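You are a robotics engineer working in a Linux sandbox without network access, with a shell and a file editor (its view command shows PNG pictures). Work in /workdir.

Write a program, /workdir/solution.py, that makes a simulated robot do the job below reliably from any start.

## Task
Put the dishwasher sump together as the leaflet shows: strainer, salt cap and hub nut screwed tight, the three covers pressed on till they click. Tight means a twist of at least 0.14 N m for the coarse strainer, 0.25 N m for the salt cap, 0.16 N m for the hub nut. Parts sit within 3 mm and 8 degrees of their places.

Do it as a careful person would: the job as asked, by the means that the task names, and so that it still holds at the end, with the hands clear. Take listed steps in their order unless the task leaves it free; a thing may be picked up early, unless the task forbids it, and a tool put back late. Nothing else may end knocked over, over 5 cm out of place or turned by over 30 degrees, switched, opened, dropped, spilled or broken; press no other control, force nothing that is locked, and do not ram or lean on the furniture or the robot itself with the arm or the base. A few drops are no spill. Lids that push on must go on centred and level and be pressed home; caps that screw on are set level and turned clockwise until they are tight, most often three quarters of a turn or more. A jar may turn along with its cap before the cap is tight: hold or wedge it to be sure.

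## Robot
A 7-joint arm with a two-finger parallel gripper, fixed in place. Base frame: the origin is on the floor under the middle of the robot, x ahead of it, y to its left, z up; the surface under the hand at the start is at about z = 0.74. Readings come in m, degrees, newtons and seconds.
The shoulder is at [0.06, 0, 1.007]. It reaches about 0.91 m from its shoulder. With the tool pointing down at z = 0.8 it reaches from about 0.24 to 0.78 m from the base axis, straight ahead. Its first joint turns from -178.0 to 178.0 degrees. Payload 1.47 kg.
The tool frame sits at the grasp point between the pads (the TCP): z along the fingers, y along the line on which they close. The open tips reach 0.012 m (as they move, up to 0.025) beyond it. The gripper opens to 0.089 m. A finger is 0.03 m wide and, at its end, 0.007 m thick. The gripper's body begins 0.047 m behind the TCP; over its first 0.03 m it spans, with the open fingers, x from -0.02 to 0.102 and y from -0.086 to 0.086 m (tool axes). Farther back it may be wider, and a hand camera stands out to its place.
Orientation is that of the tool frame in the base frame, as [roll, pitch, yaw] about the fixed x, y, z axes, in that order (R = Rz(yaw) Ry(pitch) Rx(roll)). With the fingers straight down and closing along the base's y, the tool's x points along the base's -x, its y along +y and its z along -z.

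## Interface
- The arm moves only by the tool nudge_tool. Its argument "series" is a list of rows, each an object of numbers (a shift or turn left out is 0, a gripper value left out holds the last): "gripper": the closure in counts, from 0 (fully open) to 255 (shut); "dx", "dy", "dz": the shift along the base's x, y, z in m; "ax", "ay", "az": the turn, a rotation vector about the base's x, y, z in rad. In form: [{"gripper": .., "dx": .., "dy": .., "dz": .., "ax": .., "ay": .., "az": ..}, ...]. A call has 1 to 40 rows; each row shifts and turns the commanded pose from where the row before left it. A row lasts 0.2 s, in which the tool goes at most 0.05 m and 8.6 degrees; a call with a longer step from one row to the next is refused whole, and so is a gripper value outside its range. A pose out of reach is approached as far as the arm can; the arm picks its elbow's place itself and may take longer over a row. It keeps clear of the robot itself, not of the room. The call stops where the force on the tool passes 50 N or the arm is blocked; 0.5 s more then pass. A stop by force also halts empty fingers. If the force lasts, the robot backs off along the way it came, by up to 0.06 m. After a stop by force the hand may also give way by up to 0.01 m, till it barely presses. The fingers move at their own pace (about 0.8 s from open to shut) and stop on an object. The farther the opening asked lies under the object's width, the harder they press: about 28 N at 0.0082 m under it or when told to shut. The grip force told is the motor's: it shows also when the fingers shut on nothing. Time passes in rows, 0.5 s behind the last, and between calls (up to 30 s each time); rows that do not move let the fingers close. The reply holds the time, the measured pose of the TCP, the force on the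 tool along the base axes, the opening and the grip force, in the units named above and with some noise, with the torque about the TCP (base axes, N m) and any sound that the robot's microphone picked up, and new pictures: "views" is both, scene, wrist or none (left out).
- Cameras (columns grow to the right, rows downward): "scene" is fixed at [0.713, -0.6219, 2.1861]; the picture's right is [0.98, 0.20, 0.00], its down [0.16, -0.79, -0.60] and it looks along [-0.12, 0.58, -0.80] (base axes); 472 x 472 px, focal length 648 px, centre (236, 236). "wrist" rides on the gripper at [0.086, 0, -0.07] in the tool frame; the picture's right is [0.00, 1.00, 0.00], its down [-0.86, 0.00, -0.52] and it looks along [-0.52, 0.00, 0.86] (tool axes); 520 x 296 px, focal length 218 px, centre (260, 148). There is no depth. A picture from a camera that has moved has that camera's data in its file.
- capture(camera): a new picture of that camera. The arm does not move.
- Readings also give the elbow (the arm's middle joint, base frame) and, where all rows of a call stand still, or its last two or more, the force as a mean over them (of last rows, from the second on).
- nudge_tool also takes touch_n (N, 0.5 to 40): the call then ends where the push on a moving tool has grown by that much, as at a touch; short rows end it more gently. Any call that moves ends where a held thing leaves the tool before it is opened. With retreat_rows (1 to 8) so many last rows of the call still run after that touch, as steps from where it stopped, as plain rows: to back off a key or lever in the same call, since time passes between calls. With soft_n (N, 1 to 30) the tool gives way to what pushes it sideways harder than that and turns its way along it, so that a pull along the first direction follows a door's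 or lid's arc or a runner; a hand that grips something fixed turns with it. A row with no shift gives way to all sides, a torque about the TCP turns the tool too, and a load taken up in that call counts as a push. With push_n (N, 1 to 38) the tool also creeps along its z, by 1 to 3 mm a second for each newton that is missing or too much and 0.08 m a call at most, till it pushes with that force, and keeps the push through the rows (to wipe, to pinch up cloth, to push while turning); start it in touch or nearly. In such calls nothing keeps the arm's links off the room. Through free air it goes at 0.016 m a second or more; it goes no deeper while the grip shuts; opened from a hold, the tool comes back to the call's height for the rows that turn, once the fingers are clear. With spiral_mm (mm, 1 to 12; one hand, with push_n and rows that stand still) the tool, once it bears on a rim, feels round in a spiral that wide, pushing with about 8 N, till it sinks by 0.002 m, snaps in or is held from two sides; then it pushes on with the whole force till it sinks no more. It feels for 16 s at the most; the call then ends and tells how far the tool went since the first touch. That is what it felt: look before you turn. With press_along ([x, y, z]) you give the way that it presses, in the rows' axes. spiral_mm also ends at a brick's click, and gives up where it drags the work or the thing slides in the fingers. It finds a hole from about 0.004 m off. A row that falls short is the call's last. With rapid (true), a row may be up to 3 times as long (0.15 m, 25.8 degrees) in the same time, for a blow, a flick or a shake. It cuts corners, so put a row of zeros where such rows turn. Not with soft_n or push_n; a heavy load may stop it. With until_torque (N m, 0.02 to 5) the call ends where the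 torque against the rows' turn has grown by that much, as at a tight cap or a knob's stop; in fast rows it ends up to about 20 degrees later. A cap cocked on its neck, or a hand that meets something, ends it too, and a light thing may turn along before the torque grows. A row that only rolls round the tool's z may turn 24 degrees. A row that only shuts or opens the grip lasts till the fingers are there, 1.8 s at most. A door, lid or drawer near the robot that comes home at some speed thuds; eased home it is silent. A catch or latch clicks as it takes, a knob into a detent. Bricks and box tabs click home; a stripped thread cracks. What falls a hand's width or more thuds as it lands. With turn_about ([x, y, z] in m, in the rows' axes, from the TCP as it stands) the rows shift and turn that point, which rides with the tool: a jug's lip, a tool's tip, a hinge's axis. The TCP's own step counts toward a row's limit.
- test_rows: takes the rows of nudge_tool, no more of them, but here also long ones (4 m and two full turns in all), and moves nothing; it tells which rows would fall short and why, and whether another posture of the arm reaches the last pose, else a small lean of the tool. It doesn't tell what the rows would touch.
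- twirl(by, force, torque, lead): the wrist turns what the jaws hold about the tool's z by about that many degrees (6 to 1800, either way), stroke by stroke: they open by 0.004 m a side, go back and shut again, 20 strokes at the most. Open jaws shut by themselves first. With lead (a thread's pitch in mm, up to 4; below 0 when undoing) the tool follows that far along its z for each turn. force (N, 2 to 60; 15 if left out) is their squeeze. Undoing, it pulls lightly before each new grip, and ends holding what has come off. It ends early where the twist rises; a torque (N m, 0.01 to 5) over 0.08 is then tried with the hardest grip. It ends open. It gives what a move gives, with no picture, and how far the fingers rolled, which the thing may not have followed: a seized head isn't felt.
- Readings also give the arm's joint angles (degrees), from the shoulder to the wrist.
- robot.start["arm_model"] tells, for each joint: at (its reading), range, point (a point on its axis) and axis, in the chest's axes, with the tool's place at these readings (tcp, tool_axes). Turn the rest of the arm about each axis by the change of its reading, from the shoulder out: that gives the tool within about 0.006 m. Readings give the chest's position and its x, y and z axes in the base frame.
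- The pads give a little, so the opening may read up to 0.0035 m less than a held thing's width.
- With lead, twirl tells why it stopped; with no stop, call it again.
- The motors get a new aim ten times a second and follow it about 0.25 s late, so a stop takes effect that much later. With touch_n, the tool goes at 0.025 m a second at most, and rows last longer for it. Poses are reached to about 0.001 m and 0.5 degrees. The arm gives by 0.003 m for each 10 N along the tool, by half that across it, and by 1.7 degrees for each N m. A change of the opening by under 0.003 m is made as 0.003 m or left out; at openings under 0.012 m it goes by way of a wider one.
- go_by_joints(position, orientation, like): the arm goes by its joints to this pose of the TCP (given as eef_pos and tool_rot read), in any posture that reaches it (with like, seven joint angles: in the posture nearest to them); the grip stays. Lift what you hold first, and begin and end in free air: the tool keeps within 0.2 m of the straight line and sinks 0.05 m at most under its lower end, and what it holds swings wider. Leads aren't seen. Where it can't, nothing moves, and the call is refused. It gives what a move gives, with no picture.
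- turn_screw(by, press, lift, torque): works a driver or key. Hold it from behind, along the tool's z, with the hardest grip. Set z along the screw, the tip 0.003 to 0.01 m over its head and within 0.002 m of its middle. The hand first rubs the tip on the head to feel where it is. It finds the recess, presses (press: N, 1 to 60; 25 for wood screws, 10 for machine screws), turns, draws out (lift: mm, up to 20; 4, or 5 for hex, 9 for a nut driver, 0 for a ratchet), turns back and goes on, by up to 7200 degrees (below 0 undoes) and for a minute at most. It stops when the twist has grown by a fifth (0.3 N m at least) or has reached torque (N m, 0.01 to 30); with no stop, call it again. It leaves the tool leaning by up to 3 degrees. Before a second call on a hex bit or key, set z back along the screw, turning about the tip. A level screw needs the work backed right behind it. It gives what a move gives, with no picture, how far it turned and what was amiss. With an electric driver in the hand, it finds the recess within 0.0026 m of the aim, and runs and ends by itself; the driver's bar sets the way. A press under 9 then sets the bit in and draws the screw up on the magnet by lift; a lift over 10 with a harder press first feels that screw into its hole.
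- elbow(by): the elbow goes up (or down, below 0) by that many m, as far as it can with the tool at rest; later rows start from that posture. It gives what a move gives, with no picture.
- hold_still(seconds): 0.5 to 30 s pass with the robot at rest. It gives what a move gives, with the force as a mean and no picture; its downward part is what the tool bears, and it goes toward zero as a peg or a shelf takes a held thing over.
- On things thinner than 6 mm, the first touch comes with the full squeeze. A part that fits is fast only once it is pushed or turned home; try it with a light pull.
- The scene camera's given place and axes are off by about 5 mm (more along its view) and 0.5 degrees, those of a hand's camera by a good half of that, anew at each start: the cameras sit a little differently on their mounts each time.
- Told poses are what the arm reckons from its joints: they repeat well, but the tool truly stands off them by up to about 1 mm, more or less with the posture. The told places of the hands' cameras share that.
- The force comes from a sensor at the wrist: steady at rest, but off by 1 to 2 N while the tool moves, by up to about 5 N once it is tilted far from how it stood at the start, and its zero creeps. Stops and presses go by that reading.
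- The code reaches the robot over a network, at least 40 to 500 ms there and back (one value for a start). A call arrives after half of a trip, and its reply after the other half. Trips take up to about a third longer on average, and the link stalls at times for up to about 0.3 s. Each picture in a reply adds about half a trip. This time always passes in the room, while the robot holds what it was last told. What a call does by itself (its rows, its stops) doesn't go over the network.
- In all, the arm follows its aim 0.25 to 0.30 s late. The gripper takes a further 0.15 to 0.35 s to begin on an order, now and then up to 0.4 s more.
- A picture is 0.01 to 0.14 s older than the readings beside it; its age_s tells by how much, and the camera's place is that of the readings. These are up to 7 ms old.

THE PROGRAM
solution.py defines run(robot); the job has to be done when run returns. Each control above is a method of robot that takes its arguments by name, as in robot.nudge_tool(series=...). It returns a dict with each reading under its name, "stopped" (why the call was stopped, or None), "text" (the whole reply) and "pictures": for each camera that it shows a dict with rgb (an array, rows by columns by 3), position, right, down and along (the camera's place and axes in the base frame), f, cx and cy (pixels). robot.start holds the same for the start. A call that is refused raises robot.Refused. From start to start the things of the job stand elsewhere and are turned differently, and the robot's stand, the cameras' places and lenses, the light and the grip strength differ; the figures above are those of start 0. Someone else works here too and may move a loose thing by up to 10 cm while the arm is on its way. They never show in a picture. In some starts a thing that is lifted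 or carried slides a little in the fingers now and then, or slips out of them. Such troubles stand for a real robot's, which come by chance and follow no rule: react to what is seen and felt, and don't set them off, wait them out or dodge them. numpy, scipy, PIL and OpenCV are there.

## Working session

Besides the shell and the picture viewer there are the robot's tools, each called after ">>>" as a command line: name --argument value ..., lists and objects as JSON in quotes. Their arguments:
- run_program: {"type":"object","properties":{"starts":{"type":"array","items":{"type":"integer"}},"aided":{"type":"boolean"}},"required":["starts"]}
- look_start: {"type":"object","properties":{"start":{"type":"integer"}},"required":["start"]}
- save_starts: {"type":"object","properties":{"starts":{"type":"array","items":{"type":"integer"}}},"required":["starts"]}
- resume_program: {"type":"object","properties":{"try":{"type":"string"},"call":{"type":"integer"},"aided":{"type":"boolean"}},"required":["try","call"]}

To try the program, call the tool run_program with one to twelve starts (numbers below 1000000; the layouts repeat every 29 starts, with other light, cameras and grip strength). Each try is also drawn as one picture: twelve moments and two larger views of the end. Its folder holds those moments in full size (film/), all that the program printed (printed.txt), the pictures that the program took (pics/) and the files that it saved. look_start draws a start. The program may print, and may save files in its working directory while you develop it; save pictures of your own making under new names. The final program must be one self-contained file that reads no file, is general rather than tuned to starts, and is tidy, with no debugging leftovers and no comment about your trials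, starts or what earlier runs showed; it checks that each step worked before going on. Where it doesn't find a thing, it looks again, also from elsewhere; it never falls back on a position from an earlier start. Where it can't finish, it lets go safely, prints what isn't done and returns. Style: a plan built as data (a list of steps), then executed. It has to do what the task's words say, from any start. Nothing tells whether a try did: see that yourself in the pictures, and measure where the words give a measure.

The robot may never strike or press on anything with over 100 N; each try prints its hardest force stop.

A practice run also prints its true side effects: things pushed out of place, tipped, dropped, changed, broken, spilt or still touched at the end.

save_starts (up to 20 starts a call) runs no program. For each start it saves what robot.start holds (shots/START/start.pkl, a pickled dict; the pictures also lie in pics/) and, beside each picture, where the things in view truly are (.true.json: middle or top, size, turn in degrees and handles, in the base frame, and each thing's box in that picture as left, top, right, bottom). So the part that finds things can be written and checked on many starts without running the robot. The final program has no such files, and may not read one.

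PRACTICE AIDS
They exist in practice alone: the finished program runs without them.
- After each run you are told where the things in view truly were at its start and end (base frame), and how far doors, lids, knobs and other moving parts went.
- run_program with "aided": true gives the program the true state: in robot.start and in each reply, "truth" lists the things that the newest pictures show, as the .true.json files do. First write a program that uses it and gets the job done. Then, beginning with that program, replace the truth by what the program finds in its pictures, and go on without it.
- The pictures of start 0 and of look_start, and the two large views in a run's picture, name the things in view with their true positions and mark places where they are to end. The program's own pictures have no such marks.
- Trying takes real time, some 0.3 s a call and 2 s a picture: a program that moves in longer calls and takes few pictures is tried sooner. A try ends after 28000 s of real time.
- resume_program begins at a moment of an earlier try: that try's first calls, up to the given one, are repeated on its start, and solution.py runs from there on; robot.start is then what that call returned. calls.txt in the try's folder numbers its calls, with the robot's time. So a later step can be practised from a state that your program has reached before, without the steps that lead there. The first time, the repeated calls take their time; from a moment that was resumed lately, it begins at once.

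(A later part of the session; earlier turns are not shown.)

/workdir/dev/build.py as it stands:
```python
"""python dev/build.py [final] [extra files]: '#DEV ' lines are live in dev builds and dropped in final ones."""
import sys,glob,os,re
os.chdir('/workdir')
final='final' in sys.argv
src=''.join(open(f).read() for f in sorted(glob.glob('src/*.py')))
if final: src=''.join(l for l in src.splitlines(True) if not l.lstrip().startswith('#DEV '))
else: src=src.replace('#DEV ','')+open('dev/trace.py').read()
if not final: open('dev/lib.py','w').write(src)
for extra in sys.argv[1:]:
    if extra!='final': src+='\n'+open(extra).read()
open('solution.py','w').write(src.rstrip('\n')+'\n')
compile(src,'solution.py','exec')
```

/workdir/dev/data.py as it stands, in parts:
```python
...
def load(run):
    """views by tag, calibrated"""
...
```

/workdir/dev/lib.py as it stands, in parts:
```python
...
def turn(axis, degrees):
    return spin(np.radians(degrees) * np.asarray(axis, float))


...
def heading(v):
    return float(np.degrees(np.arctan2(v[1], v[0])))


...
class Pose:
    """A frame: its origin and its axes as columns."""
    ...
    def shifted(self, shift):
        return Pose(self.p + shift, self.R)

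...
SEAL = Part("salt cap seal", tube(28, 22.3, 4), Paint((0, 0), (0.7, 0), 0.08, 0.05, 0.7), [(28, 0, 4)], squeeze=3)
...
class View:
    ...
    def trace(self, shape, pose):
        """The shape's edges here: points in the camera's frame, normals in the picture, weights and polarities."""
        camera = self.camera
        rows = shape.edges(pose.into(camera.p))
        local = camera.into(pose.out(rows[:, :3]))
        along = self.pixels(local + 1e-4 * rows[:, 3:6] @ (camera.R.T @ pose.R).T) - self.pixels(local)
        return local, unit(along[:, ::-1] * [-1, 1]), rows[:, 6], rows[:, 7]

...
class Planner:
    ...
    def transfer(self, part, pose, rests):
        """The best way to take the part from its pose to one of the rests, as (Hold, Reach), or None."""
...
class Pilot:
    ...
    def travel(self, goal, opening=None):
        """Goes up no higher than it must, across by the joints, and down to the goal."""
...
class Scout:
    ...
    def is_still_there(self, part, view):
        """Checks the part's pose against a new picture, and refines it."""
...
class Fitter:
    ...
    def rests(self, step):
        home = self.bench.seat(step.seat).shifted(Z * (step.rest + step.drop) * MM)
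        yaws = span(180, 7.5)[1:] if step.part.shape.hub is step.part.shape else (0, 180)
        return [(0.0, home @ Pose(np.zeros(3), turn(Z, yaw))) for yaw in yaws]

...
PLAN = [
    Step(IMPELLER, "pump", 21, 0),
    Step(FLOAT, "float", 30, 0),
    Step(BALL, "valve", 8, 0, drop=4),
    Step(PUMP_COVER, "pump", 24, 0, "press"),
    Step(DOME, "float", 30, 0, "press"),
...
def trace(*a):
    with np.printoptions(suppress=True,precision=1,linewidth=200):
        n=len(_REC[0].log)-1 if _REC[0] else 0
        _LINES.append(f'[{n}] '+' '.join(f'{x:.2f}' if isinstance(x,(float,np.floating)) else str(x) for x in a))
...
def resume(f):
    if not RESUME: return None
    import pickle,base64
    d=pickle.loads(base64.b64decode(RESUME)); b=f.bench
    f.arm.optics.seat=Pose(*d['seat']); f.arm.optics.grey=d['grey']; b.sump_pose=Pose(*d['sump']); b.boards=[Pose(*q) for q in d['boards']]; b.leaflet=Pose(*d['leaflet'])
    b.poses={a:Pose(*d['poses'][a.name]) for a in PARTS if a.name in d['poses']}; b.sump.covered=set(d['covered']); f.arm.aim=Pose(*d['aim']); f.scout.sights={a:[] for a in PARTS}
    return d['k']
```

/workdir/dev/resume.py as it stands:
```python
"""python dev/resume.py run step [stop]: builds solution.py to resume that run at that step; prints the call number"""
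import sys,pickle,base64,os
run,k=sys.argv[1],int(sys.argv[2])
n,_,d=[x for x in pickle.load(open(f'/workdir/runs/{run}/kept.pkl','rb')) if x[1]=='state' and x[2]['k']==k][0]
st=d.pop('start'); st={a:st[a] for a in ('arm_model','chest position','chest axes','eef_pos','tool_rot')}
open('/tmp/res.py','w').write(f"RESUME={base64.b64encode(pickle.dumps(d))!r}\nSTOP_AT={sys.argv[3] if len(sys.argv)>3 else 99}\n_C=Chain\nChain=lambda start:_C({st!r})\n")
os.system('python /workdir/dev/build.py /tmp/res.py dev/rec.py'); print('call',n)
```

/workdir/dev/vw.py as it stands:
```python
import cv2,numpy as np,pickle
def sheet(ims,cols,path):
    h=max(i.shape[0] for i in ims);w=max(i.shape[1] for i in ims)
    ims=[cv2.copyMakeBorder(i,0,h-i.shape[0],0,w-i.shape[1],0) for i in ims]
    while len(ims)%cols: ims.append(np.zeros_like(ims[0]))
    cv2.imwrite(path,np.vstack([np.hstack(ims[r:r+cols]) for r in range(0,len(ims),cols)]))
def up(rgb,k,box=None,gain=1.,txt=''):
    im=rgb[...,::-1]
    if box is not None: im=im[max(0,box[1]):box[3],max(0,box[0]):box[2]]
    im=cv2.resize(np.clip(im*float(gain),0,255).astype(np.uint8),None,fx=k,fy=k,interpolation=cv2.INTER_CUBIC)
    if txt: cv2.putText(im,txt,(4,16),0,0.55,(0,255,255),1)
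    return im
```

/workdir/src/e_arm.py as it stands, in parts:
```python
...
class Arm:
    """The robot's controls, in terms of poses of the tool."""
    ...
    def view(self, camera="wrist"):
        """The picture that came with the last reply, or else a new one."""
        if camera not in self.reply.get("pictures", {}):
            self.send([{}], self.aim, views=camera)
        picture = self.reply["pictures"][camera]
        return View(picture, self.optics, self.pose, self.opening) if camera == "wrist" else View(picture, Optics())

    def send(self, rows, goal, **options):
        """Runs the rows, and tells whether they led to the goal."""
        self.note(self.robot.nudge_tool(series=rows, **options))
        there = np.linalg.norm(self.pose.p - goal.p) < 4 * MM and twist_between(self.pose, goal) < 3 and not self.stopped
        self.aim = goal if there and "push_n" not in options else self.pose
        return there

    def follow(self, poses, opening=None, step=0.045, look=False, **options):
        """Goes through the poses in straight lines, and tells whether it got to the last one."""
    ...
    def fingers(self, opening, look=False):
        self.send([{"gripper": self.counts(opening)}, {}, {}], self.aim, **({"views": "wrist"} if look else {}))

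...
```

```bash
cd /workdir; cut -c1-260 runs/009_start2/log.txt | grep -v "seen\|travel" | head -150
```

```text
[9] sump [512.1 215.9 738.2] -44.77 [ 0.4  0.1 -1. ]
[25] ======== STEP 0 pump impeller clock 55.30
[25] plan pump impeller pitch 0.00 [ 0.   0.  39.5] 0.42 0.00 30.80
[27] close look pump impeller 0.77 [0.1 1.5 0.3] 0.00 0.00
[29]     nudge_tool {'touch_n': 6} -> [115.2 466.9 778.7] F [0.07, 0.04, -0.08] Tz 0.00 w 30.90 0.10 []
[29] at grip [-0.2 -0.2 -0.4] 0.14
[30] gripped 16.70 16.80 22.40 [-0.   0.  -0.1]
[30] gauge pump impeller 0.74 [0.7 0.5 0.2] [ 0.  -0.1  0. ]
[34] gauge pump impeller 0.71 [ 0.2 -0.5  0.1] [-0.  -0.1 -0. ]
[34] sump now [-0.2 -0.2  0.1]
[35] over [0.3 0.6 0.4] 0.39 [ 0.1  0.1 -0.2]
[36]     nudge_tool {'touch_n': 4} -> [471.1 174.4 832.6] F [1.9, 0.3, 0.7] Tz -0.01 w 16.70 22.30 ["stopped in row 7: the force on the tool changed by as much as was asked; the commanded pose now lies on the row's line, as far along as the tool got"]
[36] down 16.98 [ 0.8  0.3 -0. ] [1.9 0.3 0.7]
[39] ======== STEP 1 flood float clock 110.50
[39] plan flood float pitch 0.00 [ 0.   0.  32.8] 0.53 0.01 50.00
[42] close look flood float 0.82 [1.5 0.5 0.3] 0.00 0.00
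[44]     nudge_tool {'touch_n': 6} -> [470.8 440.2 772.3] F [0.13, 0.22, 0.05] Tz -0.01 w 49.30 0.00 []
[44] at grip [ 0.2 -0.2 -0.1] 0.22
[45] gripped 36.00 36.00 23.60 [0.1 0.1 0.3]
[45] gauge flood float 0.65 [ 1.5 -0.1  0.1] [0.  0.1 0. ]
[49] gauge flood float 0.46 [-1.  -0.   0.3] [-0.   0.9  0. ]
[49] sump now [-0.6 -0.7  0.1]
[50] over [ 0.1 -0.3  0.5] 0.21 [0.1 0.  0.2]
[51]     nudge_tool {'touch_n': 4} -> [626.  187.  812.2] F [3.12, -0.03, 0.98] Tz 0.00 w 36.00 24.10 []
[51] down 2.66 [ 1.2 -0.4 -0. ] [ 3.1 -0.   1. ]
[54] ======== STEP 2 valve ball clock 143.00
[54] plan valve ball pitch 0.00 [ 0.  0. 31.] 0.02 0.00 34.00
[56] close look valve ball 0.80 [1.  1.1 0.1] 0.00 0.00
[58]     nudge_tool {'touch_n': 6} -> [232.5 531.9 782.7] F [0.14, 0.13, 0.13] Tz -0.01 w 34.00 0.00 []
[58] at grip [-0.1 -0.3 -0.2] 0.11
[59] gripped 20.10 20.00 23.00 [0.1 0.2 0.1]
[59] gauge valve ball 0.85 [1.2 0.1 0.1] [-0.  0. -0.]
[63] gauge valve ball 0.65 [-0.6  0.   0.1] [-0. -0.  0.]
[63] sump now [ 0.4 -0.8  0.1]
[64] over [-0.4 -0.1  0.2] 0.24 [0.2 0.  0. ]
[65]     nudge_tool {'touch_n': 4} -> [483.2 328.2 811.8] F [0.34, 0.15, 0.6] Tz 0.00 w 20.10 23.10 []
[65] down 4.47 [-0.2  0.2 -0. ] [0.3 0.1 0.6]
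[68] ======== STEP 3 pump cover clock 172.60
[68] plan pump cover pitch 0.00 [ 0.   0.  30.9] 0.00 0.02 71.00
[70] close look pump cover 0.39 [ 0.1 -0.3  0.3] 0.00 0.00
[72]     nudge_tool {'touch_n': 6} -> [272.3 414.2 782.3] F [0.29, -0.14, -0.01] Tz 0.00 w 70.70 0.00 []
[72] at grip [-0.2 -0.2 -0.3] 0.32
[73] gripped 46.90 57.00 0.10 [ 0.3 -0.2 -0. ]
[73] gauge pump cover 0.09 [-0.1 -0.   0. ] [ 0.  -0.1 -0. ]
[77] gauge pump cover 0.16 [ 0.4  0.  -0.1] [ 0.  -0.5  0. ]
[77] sump now [-0.5  0.   0.1]
[78] over [-1.   0.4  0.4] 0.23 [ 0.3 -0.1  0.1]
[79]     nudge_tool {'touch_n': 4} -> [470.1 175.2 808. ] F [-0.1, -0.2, 1.1] Tz -0.01 w 46.90 0.50 ["stopped in row 17: the force on the tool changed by as much as was asked; the commanded pose now lies on the row's line, as far along as the tool got"]
[79] down 1.12 [-0.4  0.6  0. ] [-0.1 -0.2  1.1]
[80]     nudge_tool {'push_n': 30} -> [473.1 173.3 801.9] F [-8.6, -8.5, 27.53] Tz -0.12 w 55.10 24.20 []
[80] pressed -4.97 [-8.6 -8.5 27.5]
[84] ======== STEP 4 float dome clock 210.50
[84] plan float dome pitch 0.00 [ 0.   0.  40.1] 0.00 0.00 67.00
[87] close look float dome 0.48 [ 0.6 -2.8  0.1] 0.00 0.00
[89]     nudge_tool {'touch_n': 6} -> [335.4 530.6 792.4] F [0.55, -0.22, -0.01] Tz 0.00 w 67.30 0.00 []
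[89] at grip [-0.6  0.5  0.5] 0.15
[90] gripped 52.40 53.00 26.30 [ 0.8 -0.3  0.4]
[90] gauge float dome 0.57 [ 1.8 -0.   0.3] [ 0.   0.2 -0. ]
[94] gauge float dome 0.57 [-1.   0.2  0.2] [-0.  -0.5 -0.1]
[94] sump now [-1.8 -1.2  0.1]
[95] over [ 0.1  0.1 -0.1] 0.29 [ 0.5 -0.2 -0.2]
[96]     nudge_tool {'touch_n': 4} -> [623.3 187.1 825.5] F [0.1, -0.5, 0.7] Tz 0.00 w 52.40 25.70 ["stopped in row 17: the force on the tool changed by as much as was asked; the commanded pose now lies on the row's line, as far along as the tool got"]
[96] down 7.77 [0.1 0.2 0. ] [ 0.1 -0.5  0.7]
[97]     nudge_tool {'push_n': 30} -> [628.6 189.3 800.5] F [-3.72, -1.14, 23.66] Tz 0.05 w 52.00 24.90 ['heard: snap']
[97] pressed -17.22 [-3.7 -1.1 23.7]
[101] ======== STEP 5 valve cap clock 250.60
[101] plan valve cap pitch 0.00 [ 0.   0.  30.3] 0.00 0.00 50.00
[104] close look valve cap 0.69 [-0.3  0.3  0.2] 0.00 0.00
[106]     nudge_tool {'touch_n': 6} -> [218.9 467.  781.8] F [0.75, -0.2, 0.22] Tz 0.00 w 50.30 0.10 []
[106] at grip [-0.1 -0.  -0.2] 0.25
[107] gripped 35.70 36.00 24.10 [ 0.8 -0.2  0.3]
[107] gauge valve cap 0.43 [ 0.6  0.1 -0. ] [ 0.   0.1 -0. ]
[111] gauge valve cap 0.51 [ 0.3 -0.1  0.1] [0.  0.8 0. ]
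[111] sump now [ 0.6 -0.9  0. ]
[112] over [ 0.1 -0.4  0.7] 0.22 [ 0.8 -0.   0.1]
[113]     nudge_tool {'touch_n': 4} -> [484.3 328.4 809. ] F [1.4, -0.1, 1.2] Tz 0.00 w 35.70 24.10 ["stopped in row 14: the force on the tool changed by as much as was asked; the commanded pose now lies on the row's line, as far along as the tool got"]
[113] down 2.62 [ 0.7  0.5 -0. ] [ 1.4 -0.1  1.2]
[114]     nudge_tool {'push_n': 30} -> [485.7 329.5 802.3] F [-7.41, -7.11, 27.14] Tz 0.05 w 35.40 23.60 ['heard: snap']
[114] pressed -4.07 [-7.4 -7.1 27.1]
[118] ======== STEP 6 salt cap seal clock 288.90
[118] plan salt cap seal pitch 0.00 [ 0.   0.  21.1] 0.59 0.00 70.00
[121] close look salt cap seal 0.65 [-1.1 -0.8  0.6] 0.00 0.00
[123]     nudge_tool {'touch_n': 6} -> [597.6 -33.9 781.4] F [0.56, -0.32, 0.38] Tz 0.00 w 69.70 0.00 []
[123] at grip [-0.4 -0.2 -0.2] 0.14
[124] gripped 56.10 56.00 8.10 [ 0.5 -0.3  0.4]
[124] gauge salt cap seal 0.68 [-0.5 -0.1  0.1] [0.  0.4 0. ]
[125]     nudge_tool {} -> [597.6 -33.8 801.1] F [0.6, -0.5, -0.1] Tz 0.01 w 52.70 0.00 ['stopped in row 4: the held thing left the tool; the commanded pose is now the measured one']
[128] gauge salt cap seal 0.12 [0.2 0.1 0. ] [ 0.   0.5 -0. ]
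[128] sump now [-2.   0.   0.2]
[129] over [ 0.6 -0.4 -0. ] 0.22 [ 0.5 -0.4  0.3]
[130]     nudge_tool {'touch_n': 4} -> [547.2 109.8 800.5] F [0.11, -0.3, 1.81] Tz 0.00 w 52.70 0.00 []
[130] down 2.95 [ 0.4 -0.5 -0. ] [ 0.1 -0.3  1.8]
[133] ======== STEP 7 mesh filter clock 323.60
[133] plan mesh filter pitch 0.00 [ 0.   0.  39.6] 0.00 0.00 64.00
[136] close look mesh filter 0.64 [0.7 0.6 0.2] 0.00 0.00
[138]     nudge_tool {'touch_n': 6} -> [350.7 345.  791.4] F [0.6, -0.31, 0.47] Tz 0.01 w 63.60 0.10 []
[138] at grip [-0.2 -0.2  0.2] 0.10
[139] gripped 49.30 50.00 24.60 [ 0.5 -0.4  0.6]
[139] gauge mesh filter 0.57 [ 0.8  0.2 -0. ] [-0.  -0.2  0. ]
[143] gauge mesh filter 0.59 [-0.6 -0.6 -0.2] [0.  0.1 0. ]
[143] sump now [ 0.   0.1 -0. ]
[144] over [ 0.4 -0.1  0.2] 0.23 [ 0.6 -0.4 -0. ]
[145]     nudge_tool {'touch_n': 4} -> [406.7 250.7 817.5] F [0.36, -0.46, 1.92] Tz 0.00 w 49.30 24.00 []
[145] down 1.48 [ 0.5  0.2 -0. ] [ 0.4 -0.5  1.9]
[148] ======== STEP 8 salt cap clock 352.90
[148] plan salt cap pitch 0.00 [ 0.   0.  28.6] 0.32 0.00 70.00
[150] close look salt cap 0.61 [-1.7 -0.7  0.2] 0.00 0.00
[152]     nudge_tool {'touch_n': 6} -> [492.4   2.2 768.2] F [0.45, -0.33, 0.53] Tz 0.01 w 69.70 0.00 []
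[152] at grip [0.3 0.5 0.1] 0.23
[153] gripped 55.80 56.00 23.70 [ 0.5 -0.4  0.8]
[153] gauge salt cap 0.34 [-0.5 -0.1  0.1] [ 0.   0.5 -0.1]
[157] gauge salt cap 0.73 [ 0.4 -0.1  0.5] [ 0.   1.6 -0. ]
[157] sump now [0. 0. 0.]
[158] over [0.3 0.3 0.1] 0.32 [ 0.5 -0.2  0.2]
[159]     nudge_tool {'touch_n': 4} -> [549.6 109.8 817.9] F [0.7, -0.6, 0.9] Tz -0.01 w 55.80 23.60 ["stopped in row 6: the force on the tool changed by as much as was asked; the commanded pose now lies on the row's line, as far along as the tool got"]
[159] down 12.06 [ 0.6 -0.3  0. ] [ 0.7 -0.6  0.9]
[160]     twirl {'by': 900, 'force': 20, 'torque': 0.325, 'lead': 3} -> [547.4 108.7 812.8] F [0.57, 0.59, 0.21] Tz 0.01 w 70.00 0.20 ['fingers rolled: 855.0', 'strokes: 7', 'stopped: the twist at the wrist rose to the torque asked for']
[160] twirled 6.94 [0.6 0.6 0.2]
[163] ======== STEP 9 coarse strainer clock 445.00
[163] plan coarse strainer pitch 0.00 [ 0.   0.  69.5] 0.53 0.00 47.40
[165] close look coarse strainer 0.52 [-0.5 -0.2  0. ] 0.00 0.00
[167]     nudge_tool {'touch_n': 6} -> [353.3 169.7 808.9] F [0.48, -0.08, 0.21] Tz 0.01 w 47.60 0.00 []
[167] at grip [-0.2  0.1 -0.3] 0.24
[168] gripped 31.60 33.40 20.00 [ 0.4 -0.1  0.5]
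[168] gauge coarse strainer 0.59 [-1.2 -0.1  0.1] [ 0.  -0.3  0. ]
[172] gauge coarse strainer 0.61 [0.4 0.  0.1] [ 0.   0.2 -0. ]
[172] sump now [0. 0. 0.]
[173] over [-0.5 -0.7 -0.4] 0.17 [ 0.5 -0.1 -0. ]
[174]     nudge_tool {'touch_n': 4} -> [406.6 251.  852.2] F [0.4, -0.1, 0.8] Tz 0.03 w 31.60 20.00 ["stopped in row 20: the force on the tool changed by as much as was asked; the commanded pose now lies on the row's line, as far along as the tool got"]
[174] down 6.53 [-0.1 -0.3  0. ] [ 0.4 -0.1  0.8]
[175]     twirl {'by': 900, 'force': 20, 'torque': 0.18200000000000002, 'lead': 3} -> [405.1 250.  848.3] F [0.19, 0.1, 0.02] Tz 0.01 w 47.30 0.00 ['fingers rolled: 333.0', 'strokes: 5', 'stopped: the twist at the wrist rose to the torque asked for']
[175] twirled 2.64 [0.2 0.1 0. ]
[178] ======== STEP 10 bearing ring clock 514.80
[178] plan bearing ring pitch 0.00 [ 0.   0.  18.6] 0.00 0.08 52.00
[180] close look bearing ring 0.79 [-0.8 -0.8  0.3] 0.00 0.00
[182]     nudge_tool {'touch_n': 6} -> [647.7 -99.6 779.5] F [0.34, -0.12, 0.08] Tz 0.01 w 52.00 0.10 []
[182] at grip [ 0.1 -0.4  0.1] 0.19
[183] gripped 37.70 38.00 24.60 [ 0.2 -0.1  0.3]
[183] gauge bearing ring 0.64 [ 0.9 -0.2  0.1] [-0.   0.3  0. ]
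[187] gauge bearing ring 0.68 [-0.1  0.1  0.2] [-0.   1.1  0. ]
[187] sump now [0. 0. 0.]
[188] over [0.2 0.1 0.3] 0.14 [0.1 0.1 0.3]
[189]     nudge_tool {'touch_n': 4} -> [536.9 240.3 860.8] F [-0.3, -0.13, 2.72] Tz 0.01 w 37.70 24.80 []
[189] down 65.54 [ 0.4 -0.2 -0. ] [-0.3 -0.1  2.7]
[192] ======== STEP 11 spray arm clock 547.80
[192] plan spray arm pitch 7.50 [-1.2  0.  29.9] 1.07 0.12 88.00
[194] close look spray arm 0.67 [-0.7 -1.1  0.5] 0.00 0.00
[196]     nudge_tool {'touch_n': 6} -> [ 752.  -153.8  780.9] F [0.24, -0.08, 0.1] Tz 0.02 w 88.70 0.10 []
[196] at grip [-0.1  0.7 -0.6] 0.10
[197] gripped 43.90 44.00 26.20 [ 0.2 -0.   0.2]
```

View /workdir/runs/009_start2/film.png

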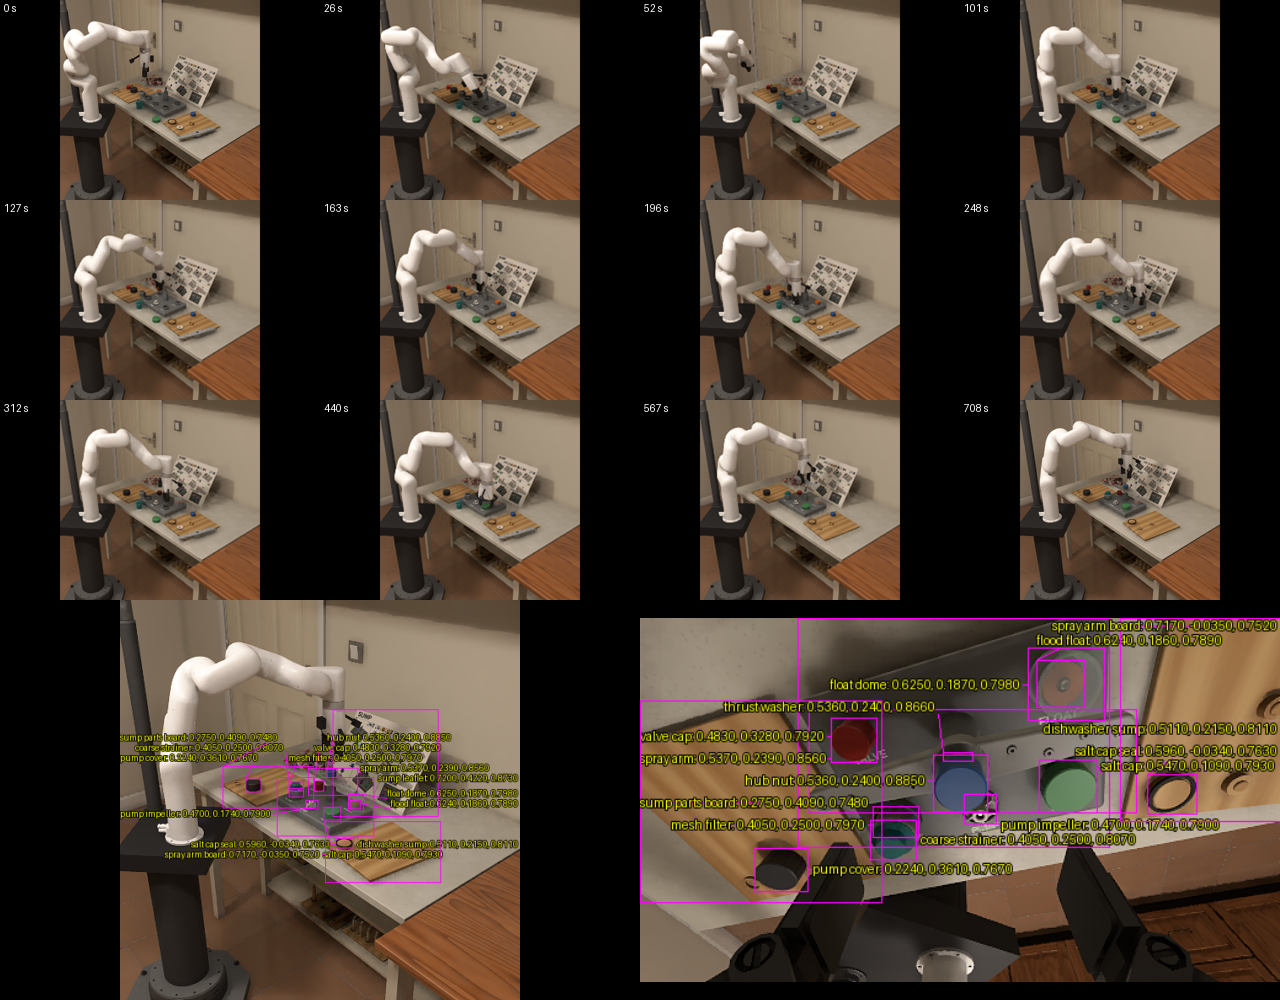

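```bash
cd /workdir && cut -c1-230 runs/009_start2/log.txt | grep -v "seen\|travel" | tail -n +151; echo; cut -c1-230 runs/009_start26/log.txt | grep -v "seen\|travel" | head -20
cat > dev/pics.py <<'E'
"""python dev/pics.py run n1,n2,.. [k] [cols] [crop]: sheet of wrist pictures at these calls -> v/a.png"""
import sys;sys.path.insert(0,'/workdir/dev')
from vw import *
ims=[]
k=float(sys.argv[3]) if len(sys.argv)>3 else 1; cols=int(sys.argv[4]) if len(sys.argv)>4 else 3
box=tuple(map(int,sys.argv[5].split(','))) if len(sys.argv)>5 else None
L=pickle.load(open(f'/workdir/runs/{sys.argv[1]}/log.pkl','rb'))
for a in sys.argv[2].split(','):
    lo,hi=(map(int,a.split('-')) if '-' in a else (int(a),int(a)))
    for n in range(lo,min(hi+1,len(L))):
        if 'wrist' in L[n][2].get('pictures',{}): ims.append(up(L[n][2]['pictures']['wrist']['rgb'],k,box,gain=1.4,txt=str(n)))
sheet(ims,cols,'/workdir/v/a.png'); print(len(ims))
E
python dev/pics.py 009_start2 69-73,97,100,114,124,132 1 3
```

```text
[197] gauge spray arm 0.58 [ 0.6 -0.3  0.1] [-0.  -0.1 -0.2]
[201] gauge spray arm 0.59 [-1.1 -0.   0.7] [ 0.   0.3 -0. ]
[201] sump now [0. 0. 0.]
[202] over [ 0.3 -0.1  0.2] 0.38 [ 0.3  0.1 -0.8]
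[203]     nudge_tool {'touch_n': 4} -> [535.4 241.2 895.5] F [-0.2, -0.4, -0.9] Tz 0.01 w 43.90 24.90 ["stopped in row 13: the force on the tool changed by as much as was asked; the commanded pose now lies on the row's line, as fa
[203] down 88.94 [ 0.3 -0.8 -0. ] [-0.2 -0.4 -0.9]
[206] ======== STEP 12 thrust washer clock 578.30
[206] plan thrust washer pitch 0.00 [ 0.   0.  23.7] 0.56 0.00 44.00
[208] close look thrust washer 0.60 [-0.3 -0.6  0.1] 0.00 0.00
[210]     nudge_tool {'touch_n': 6} -> [723.4 -40.2 784.7] F [0.21, -0.17, 0.17] Tz 0.01 w 43.50 0.10 []
[210] at grip [-0.2 -0.3  0.1] 0.14
[211] gripped 29.60 30.00 22.80 [ 0.2 -0.3  0.4]
[211] gauge thrust washer 0.55 [ 0.4 -0.1  0. ] [-0.   0.1  0. ]
[215] gauge thrust washer 0.64 [ 0.2  0.  -0. ] [ 0.  -0.1 -0. ]
[215] sump now [0. 0. 0.]
[216] over [ 0.2 -0.1  0.2] 0.35 [0.3 0.1 0.1]
[217]     nudge_tool {'touch_n': 4} -> [537.1 240.6 889.8] F [0.28, 0.02, 0.5] Tz 0.01 w 29.60 22.90 []
[217] down 89.63 [0.6 0.1 0. ] [0.3 0.  0.5]
[220] ======== STEP 13 hub nut clock 616.50
[220] plan hub nut pitch 0.00 [ 0.   0.  30.3] 0.45 0.00 50.00
[222] close look hub nut 0.60 [0.  0.  0.2] 0.00 0.00
[224]     nudge_tool {'touch_n': 6} -> [734.1  75.7 782.1] F [0.26, 0.03, 0.06] Tz 0.01 w 50.00 0.00 []
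[224] at grip [-0.1  0.1  0.1] 0.29
[225] gripped 36.00 36.00 25.10 [0.2 0.1 0.3]
[225] gauge hub nut 0.39 [-0.6 -0.1 -0. ] [-0.   0.2  0. ]
[229] gauge hub nut 0.45 [ 0.9 -0.   0. ] [-0.   0.5  0. ]
[229] sump now [0. 0. 0.]
[230] over [-0.2 -0.3  0.2] 0.21 [ 0.2  0.1 -0.1]
[231]     nudge_tool {'touch_n': 4} -> [537.5 240.6 909.9] F [0.4, -0.1, 0.6] Tz 0.00 w 36.00 25.30 ["stopped in row 4: the force on the tool changed by as much as was asked; the commanded pose now lies on the row's line, as far a
[231] down 103.27 [ 0.5 -0.3  0. ] [ 0.4 -0.1  0.6]
[232]     twirl {'by': 900, 'force': 20, 'torque': 0.20800000000000002, 'lead': 3} -> [536.  239.9 905.4] F [-0.11, 0.08, 0.63] Tz 0.01 w 54.10 0.00 ['fingers rolled: 900.0', 'strokes: 7']
[232] twirled 98.78 [-0.1  0.1  0.6]
[235] wall 582.77 cpu 55.58 pics 86

[9] sump [500.1 282.3 740.9] -42.42 [ 1.2 -2.   0.5]
[25] ======== STEP 0 pump impeller clock 48.00
[25] plan pump impeller pitch 0.00 [ 0.   0.  39.5] 0.42 0.00 30.80
[27] close look pump impeller 0.65 [-0.3 -1.2 -0.1] 0.00 0.00
[29]     nudge_tool {'touch_n': 6} -> [143.2 564.3 779.8] F [-0.27, -0.05, -0.13] Tz 0.00 w 30.40 0.10 []
[29] at grip [ 0.1  0.1 -0.1] 0.17
[30] gripped 17.70 16.80 26.70 [-0.3 -0.1 -0. ]
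[30] gauge pump impeller 0.66 [ 0.2 -0.1 -0. ] [-0. -0.  0.]
[34] gauge pump impeller 0.69 [0.5 0.4 0.1] [ 0.   0.1 -0. ]
[34] sump now [ 0.1  0.  -0.1]
[35] over [0.7 0.1 0.1] 0.37 [-0.2  0.3 -0.3]
[36]     nudge_tool {'touch_n': 4} -> [460.6 239.7 833.3] F [-0.4, 0.0, -0.3] Tz -0.02 w 17.70 26.50 ["stopped in row 8: the force on the tool changed by as much as was asked; the commanded pose now lies on the row's line, as far 
[36] down 15.03 [ 0.2  0.2 -0. ] [-0.4  0.  -0.3]
[39] ======== STEP 1 flood float clock 99.30
[39] plan flood float pitch 0.00 [ 0.   0.  32.8] 0.53 0.07 50.00
[41] close look flood float 0.77 [-0.6 -1.   0.1] 0.00 0.00
[43]     nudge_tool {'touch_n': 6} -> [189.1 607.2 777.1] F [-0.15, -1.5, 5.38] Tz -0.01 w 49.60 0.40 ["stopped in row 11: the force on the tool changed by as much as was asked; the commanded pose now lies on the row's line, as fa
[44] Traceback (most recent call last):
  File "solution.py", line 1350, in run
    try: _run(robot)
5
```

View /workdir/v/a.png

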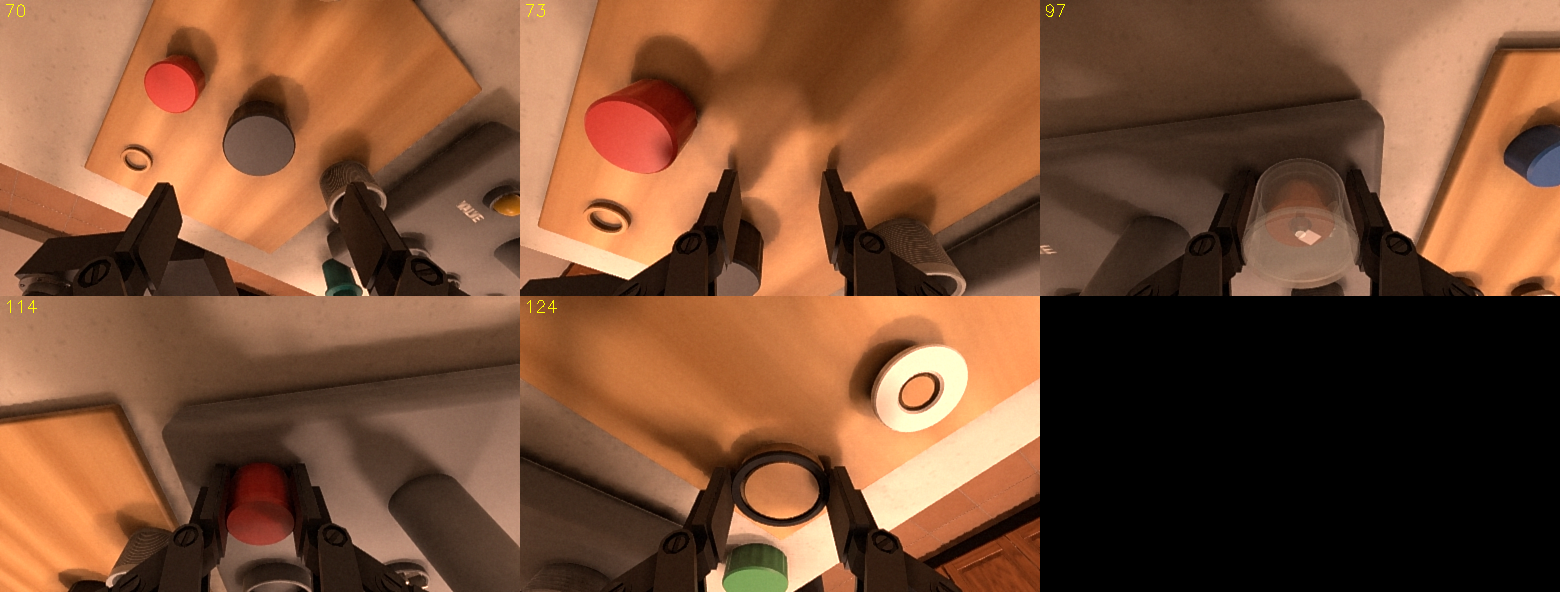

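```bash
cd /workdir && cat > dev/truths.py <<'E'
"""python dev/truths.py run name [from to]: truth changes of a thing"""
import sys,pickle
L=pickle.load(open(f'/workdir/runs/{sys.argv[1]}/log.pkl','rb'))
for name in sys.argv[2].split(','):
    last=None
    for n,(c,k,o) in enumerate(L):
        if len(sys.argv)>3 and not int(sys.argv[3])<=n<=int(sys.argv[4]): continue
        for t in o.get('truth',[]):
            if name in t['name']:
                s=(t['centre'],t.get('yaw'),t.get('tilt'),t.get('foot_top_z'))
                if s!=last: print(n,o['clock'],t['name'],*s)
                last=s
E
python dev/truths.py 009_start2 "pump cover,dome,valve cap,dishwasher,nut,strainer"; python dev/truths.py 009_start26 flood; python - <<'E'
import pickle
for r,ns in (('009_start2',range(66,74)),('009_start26',range(38,45))):
    L=pickle.load(open(f'/workdir/runs/{r}/log.pkl','rb'))
    for n in ns: print(n,L[n][0],L[n][2]['clock'],L[n][2]['eef_pos'],list(L[n][2].get('pictures',{})))
E
```

```text
0 0.0 pump cover [0.272, 0.413, 0.767] -45.0 0 [0.752, 0.783]
71 177.6 pump cover [0.224, 0.361, 0.767] -45.0 0 [0.752, 0.783]
0 0.0 float dome [0.335, 0.527, 0.772] -60.0 0 [0.752, 0.792]
90 222.2 float dome [0.334, 0.528, 0.772] -60.0 0 [0.752, 0.792]
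91 224.2 float dome [0.334, 0.528, 0.792] -60.0 0 [0.772, 0.812]
92 226.7 float dome [0.334, 0.528, 0.875] -60.0 0 [0.854, 0.895]
93 229.4 float dome [0.621, 0.187, 0.874] -82.0 0 [0.854, 0.894]
94 231.6 float dome [0.622, 0.185, 0.843] -82.0 0 [0.823, 0.863]
95 233.5 float dome [0.621, 0.185, 0.831] -82.0 0 [0.811, 0.851]
96 237.6 float dome [0.621, 0.186, 0.805] -82.0 0 [0.785, 0.825]
97 243.5 float dome [0.625, 0.187, 0.798] -86.0 0 [0.778, 0.818]
0 0.0 valve cap [0.219, 0.466, 0.766] -45.0 0 [0.752, 0.78]
71 177.6 valve cap [0.218, 0.466, 0.766] -45.0 0 [0.752, 0.78]
107 263.5 valve cap [0.219, 0.466, 0.766] -45.0 0 [0.752, 0.78]
108 265.5 valve cap [0.219, 0.466, 0.787] -45.0 0 [0.773, 0.801]
109 267.2 valve cap [0.219, 0.466, 0.865] -45.0 0 [0.851, 0.879]
110 268.8 valve cap [0.483, 0.327, 0.864] -82.0 0 [0.85, 0.878]
111 270.1 valve cap [0.482, 0.328, 0.827] -82.0 0 [0.813, 0.841]
112 272.1 valve cap [0.483, 0.327, 0.815] -82.0 1 [0.801, 0.83]
113 275.7 valve cap [0.483, 0.328, 0.793] -82.0 1 [0.779, 0.808]
114 281.6 valve cap [0.484, 0.328, 0.792] -85.0 0 [0.778, 0.806]
159 374.4 valve cap [0.483, 0.328, 0.792] -85.0 0 [0.778, 0.806]
0 0.0 dishwasher sump [0.512, 0.215, 0.811] -45.0 0 [0.74, 0.882]
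174 470.9 dishwasher sump [0.511, 0.215, 0.811] -45.0 0 [0.74, 0.882]
0 0.0 hub nut [0.733, 0.075, 0.762] 76.0 0 [0.752, 0.772]
226 629.8 hub nut [0.733, 0.075, 0.782] 76.0 0 [0.772, 0.792]
227 631.9 hub nut [0.733, 0.075, 0.92] 76.0 0 [0.91, 0.93]
228 633.9 hub nut [0.536, 0.241, 0.92] 99.0 0 [0.91, 0.93]
229 635.3 hub nut [0.537, 0.241, 0.906] 99.0 0 [0.896, 0.916]
230 637.2 hub nut [0.536, 0.24, 0.895] 99.0 1 [0.884, 0.905]
231 638.8 hub nut [0.536, 0.24, 0.89] 99.0 0 [0.88, 0.9]
232 702.8 hub nut [0.536, 0.24, 0.885] -81.0 0 [0.875, 0.895]
0 0.0 coarse strainer [0.352, 0.168, 0.768] 36.0 0 [0.74, 0.796]
168 457.2 coarse strainer [0.352, 0.169, 0.768] 36.0 0 [0.74, 0.796]
169 459.1 coarse strainer [0.352, 0.169, 0.788] 36.0 0 [0.76, 0.816]
170 460.8 coarse strainer [0.352, 0.169, 0.869] 36.0 0 [0.841, 0.897]
171 462.9 coarse strainer [0.406, 0.25, 0.869] 44.0 0 [0.841, 0.897]
172 464.3 coarse strainer [0.405, 0.25, 0.859] 44.0 0 [0.83, 0.887]
173 466.2 coarse strainer [0.405, 0.25, 0.846] 44.0 0 [0.818, 0.874]
174 470.9 coarse strainer [0.405, 0.25, 0.811] 44.0 0 [0.783, 0.839]
175 508.9 coarse strainer [0.405, 0.25, 0.807] 53.0 0 [0.779, 0.835]
0 0.0 flood float [0.189, 0.607, 0.751] 38.0 0 [0.74, 0.762]
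42 106.7 flood float [0.137, 0.598, 0.751] 36.0 0 [0.74, 0.762]
43 109.9 flood float [0.137, 0.599, 0.751] 37.0 0 [0.74, 0.762]
66 nudge_tool 168.9 [0.4833, 0.3281, 0.8112] []
67 nudge_tool 170.7 [0.4832, 0.3281, 0.8413] []
68 nudge_tool 172.6 [0.483, 0.3279, 0.8813] ['wrist']
69 go_by_joints 174.6 [0.2714, 0.4137, 0.8528] []
70 nudge_tool 176.0 [0.2723, 0.414, 0.8526] ['wrist']
71 nudge_tool 177.6 [0.2724, 0.4143, 0.8174] []
72 nudge_tool 180.5 [0.2723, 0.4142, 0.7823] []
73 nudge_tool 182.3 [0.2723, 0.4143, 0.7824] ['wrist']
38 nudge_tool 97.6 [0.4606, 0.2398, 0.8633] []
39 nudge_tool 99.3 [0.4603, 0.2398, 0.9037] ['wrist']
40 go_by_joints 103.3 [0.1914, 0.6068, 0.8507] []
41 nudge_tool 105.3 [0.1892, 0.6072, 0.8428] ['wrist']
42 nudge_tool 106.7 [0.1881, 0.6068, 0.8077] []
43 nudge_tool 109.9 [0.1891, 0.6072, 0.7771] []
44 nudge_tool 111.3 [0.1894, 0.6074, 0.8369] []
```

```bash
cd /workdir && python dev/pics.py 009_start2 34,49,94,143,157,172,187,201,229,121,208,222 1 3 && cp v/a.png v/b.png && python dev/pics.py 009_start26 41 1.5 1
```

```text
12
1
```

View /workdir/v/b.png

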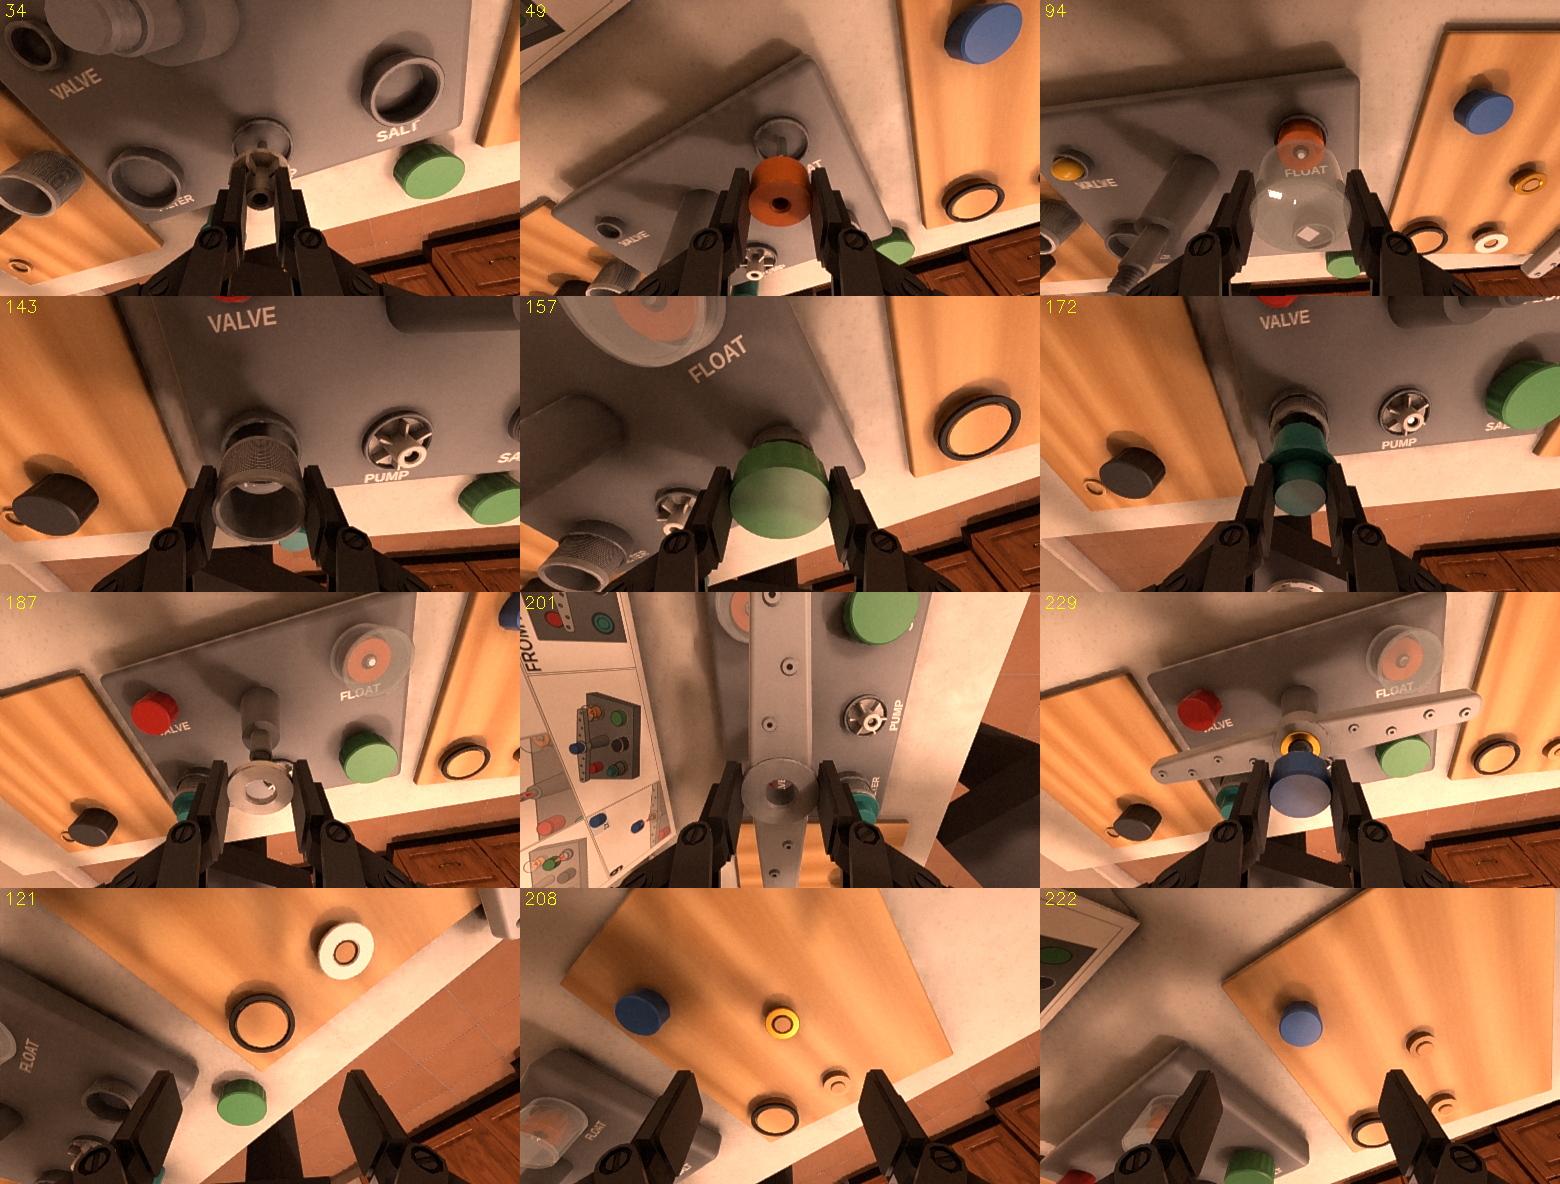

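View /workdir/v/a.png

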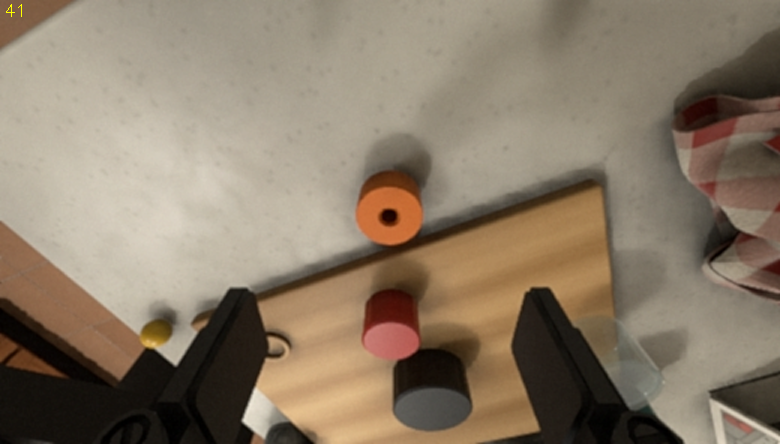

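```bash
cd /workdir
cat > /tmp/x1.py <<'E'

def _truth(name):
    for t in _REC[0].log[-1][2].get('truth',[]):
        if name in t['name']: return t['centre'],t['yaw'],t['tilt'],t['foot_top_z']
def _feel(f,name,width,limit,n=40,deg=3):
    arm=f.arm
    arm.fingers(width-0.012)
    for k in range(n):
        arm.send([{'az':-np.radians(deg)},{},{}],Pose(arm.aim.p,turn(Z,-deg)@arm.aim.R))
        trace('feel',name,k,heading(arm.pose.R[:,0]),'Tz',arm.reply['ft_torque'][2]*100,arm.force,arm.reply.get('heard'),_truth(name))
        if abs(arm.reply['ft_torque'][2])>limit: break
    arm.fingers(width+0.014)
    trace('after',_truth(name))
def run(robot):
    f=Fitter(robot); resume(f); arm=f.arm
    part=SEAL; st=PLAN[6]
    hold,reach=f.planner.transfer(part,f.bench.poses[part],f.rests(st))
    f.pilot.travel(reach.tool@Pose(-0.07*Z),Arm.FULL); f.scout.is_still_there(part,arm.view())
    tool=Pose(f.bench.poses[part].p-reach.tool.R@hold.pose.p-0.002*Z,reach.tool.R)
    arm.follow([tool@Pose(-0.035*Z)],reach.opening); arm.follow([tool],step=.005)
    arm.fingers(0.052,look=True); trace('seal',arm.opening*1000,arm.grip,_truth('seal'))
    for k in range(6):
        arm.follow([arm.aim.shifted(0.002*Z)],look=k in(2,5)); trace('seal up',arm.pose.p[2]*1000,arm.opening*1000,arm.grip,arm.force,_truth('seal'))
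    for w in (0.049,0.045,0.040):
        arm.fingers(w,look=True); trace('seal',w,arm.opening*1000,arm.grip,_truth('seal'))
    arm.fingers(0.052,look=True); trace('seal',arm.opening*1000,arm.grip,_truth('seal'))
E
python dev/resume.py 009_start2 6 && python dev/build.py /tmp/res.py /tmp/x1.py dev/rec.py
```

```text
call 118
```

>>> resume_program --try "009_start2" --call 118 --aided true

```text
start 2: the program ran to its end; ended at 322 s after 16 calls; force stops 0; side effects: none; picture: runs/010_start2/film.png
truly, at the start (base frame, m): dishwasher sump middle [0.512, 0.215, 0.811], turned -45.0 degrees; pump impeller middle [0.115, 0.465, 0.752], turned 104.0 degrees; mesh filter middle [0.35, 0.344, 0.771], turned -51.0 degrees; flood float middle [0.47, 0.439, 0.751], turned 125.0 degrees; salt cap seal middle [0.596, -0.035, 0.763], turned -52.0 degrees; bearing ring middle [0.647, -0.1, 0.763], turned -52.0 degrees; spray arm middle [0.754, -0.154, 0.761], turned -149.0 degrees; thrust washer middle [0.722, -0.042, 0.762], turned -52.0 degrees; valve cap middle [0.219, 0.466, 0.766], turned -45.0 degrees; pump cover middle [0.272, 0.413, 0.767], turned -45.0 degrees; coarse strainer middle [0.352, 0.168, 0.768], turned 36.0 degrees; float dome middle [0.335, 0.527, 0.772], turned -60.0 degrees; salt cap middle [0.491, 0.001, 0.751], turned 6.0 degrees; hub nut middle [0.733, 0.075, 0.762], turned 76.0 degrees; sump parts board middle [0.275, 0.409, 0.748], turned -45.0 degrees; sump leaflet middle [0.72, 0.422, 0.873], turned -47.0 degrees
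truly, at the end (base frame, m): dishwasher sump middle [0.512, 0.215, 0.811], turned -45.0 degrees; pump impeller middle [0.471, 0.174, 0.79], turned 46.0 degrees; mesh filter middle [0.35, 0.344, 0.771], turned -51.0 degrees; salt cap seal middle [0.596, -0.032, 0.764], turned -52.0 degrees; bearing ring middle [0.647, -0.1, 0.763], turned -52.0 degrees; spray arm middle [0.754, -0.154, 0.761], turned -149.0 degrees; thrust washer middle [0.722, -0.041, 0.762], turned -52.0 degrees; valve cap middle [0.484, 0.328, 0.792], turned -85.0 degrees; pump cover middle [0.224, 0.361, 0.767], turned -45.0 degrees; coarse strainer middle [0.352, 0.168, 0.768], turned 36.0 degrees; float dome middle [0.625, 0.187, 0.798], turned -86.0 degrees; salt cap middle [0.491, 0.001, 0.751], turned 6.0 degrees; hub nut middle [0.733, 0.075, 0.762], turned 76.0 degrees; spray arm board middle [0.717, -0.035, 0.752], turned -52.0 degrees
```

```bash
cd /workdir && cut -c1-200 runs/010_start2/log.txt; python dev/pics.py 010_start2 5-16 2.5 4 180,130,340,260
```

```text
[0] travel [597.3 -33.  851.5] at 0.93
[3] close look salt cap seal 0.66 [-1.3 -0.8  0.6] 0.00 0.00
[3] seen salt cap seal 0.65 [596.1 -33.7 760.9] 0.00
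[6] seal 56.10 10.20 ([0.596, -0.034, 0.763], -52.0, 1, [0.761, 0.766])
[7] seal up 781.90 55.80 8.90 [ 0.5 -0.2  0.3] ([0.596, -0.034, 0.764], -52.0, 1, [0.762, 0.767])
[8] seal up 783.50 54.70 6.70 [ 0.5 -0.2  0.1] ([0.596, -0.034, 0.764], -52.0, 2, [0.761, 0.767])
[9] seal up 787.10 52.70 2.70 [ 0.1 -0.7  1.3] ([0.596, -0.033, 0.764], -52.0, 3, [0.76, 0.769])
[10]     nudge_tool {} -> [595.6 -33.3 787.7] F [0.45, -1.23, 0.32] Tz 0.01 w 51.70 0.60 ['stopped in row 3: the held thing left the tool; the commanded pose is now the measured one']
[10] seal up 787.70 51.70 0.60 [ 0.5 -1.2  0.3] ([0.596, -0.032, 0.764], -52.0, 3, [0.76, 0.768])
[11] seal up 789.90 51.70 0.10 [ 0.5 -0.4  0.2] ([0.596, -0.032, 0.764], -52.0, 3, [0.76, 0.768])
[12] seal up 791.90 51.70 0.10 [ 0.6 -0.2  0.1] ([0.596, -0.032, 0.764], -52.0, 3, [0.76, 0.768])
[13] seal 0.05 49.00 0.00 ([0.596, -0.032, 0.764], -52.0, 3, [0.76, 0.768])
[14] seal 0.04 44.90 0.00 ([0.596, -0.032, 0.764], -52.0, 3, [0.76, 0.768])
[15] seal 0.04 39.40 0.10 ([0.596, -0.032, 0.764], -52.0, 3, [0.76, 0.768])
[16] seal 51.70 0.10 ([0.596, -0.032, 0.764], -52.0, 3, [0.76, 0.768])
[16] wall 29.79 cpu 6.02 pics 9
7
```

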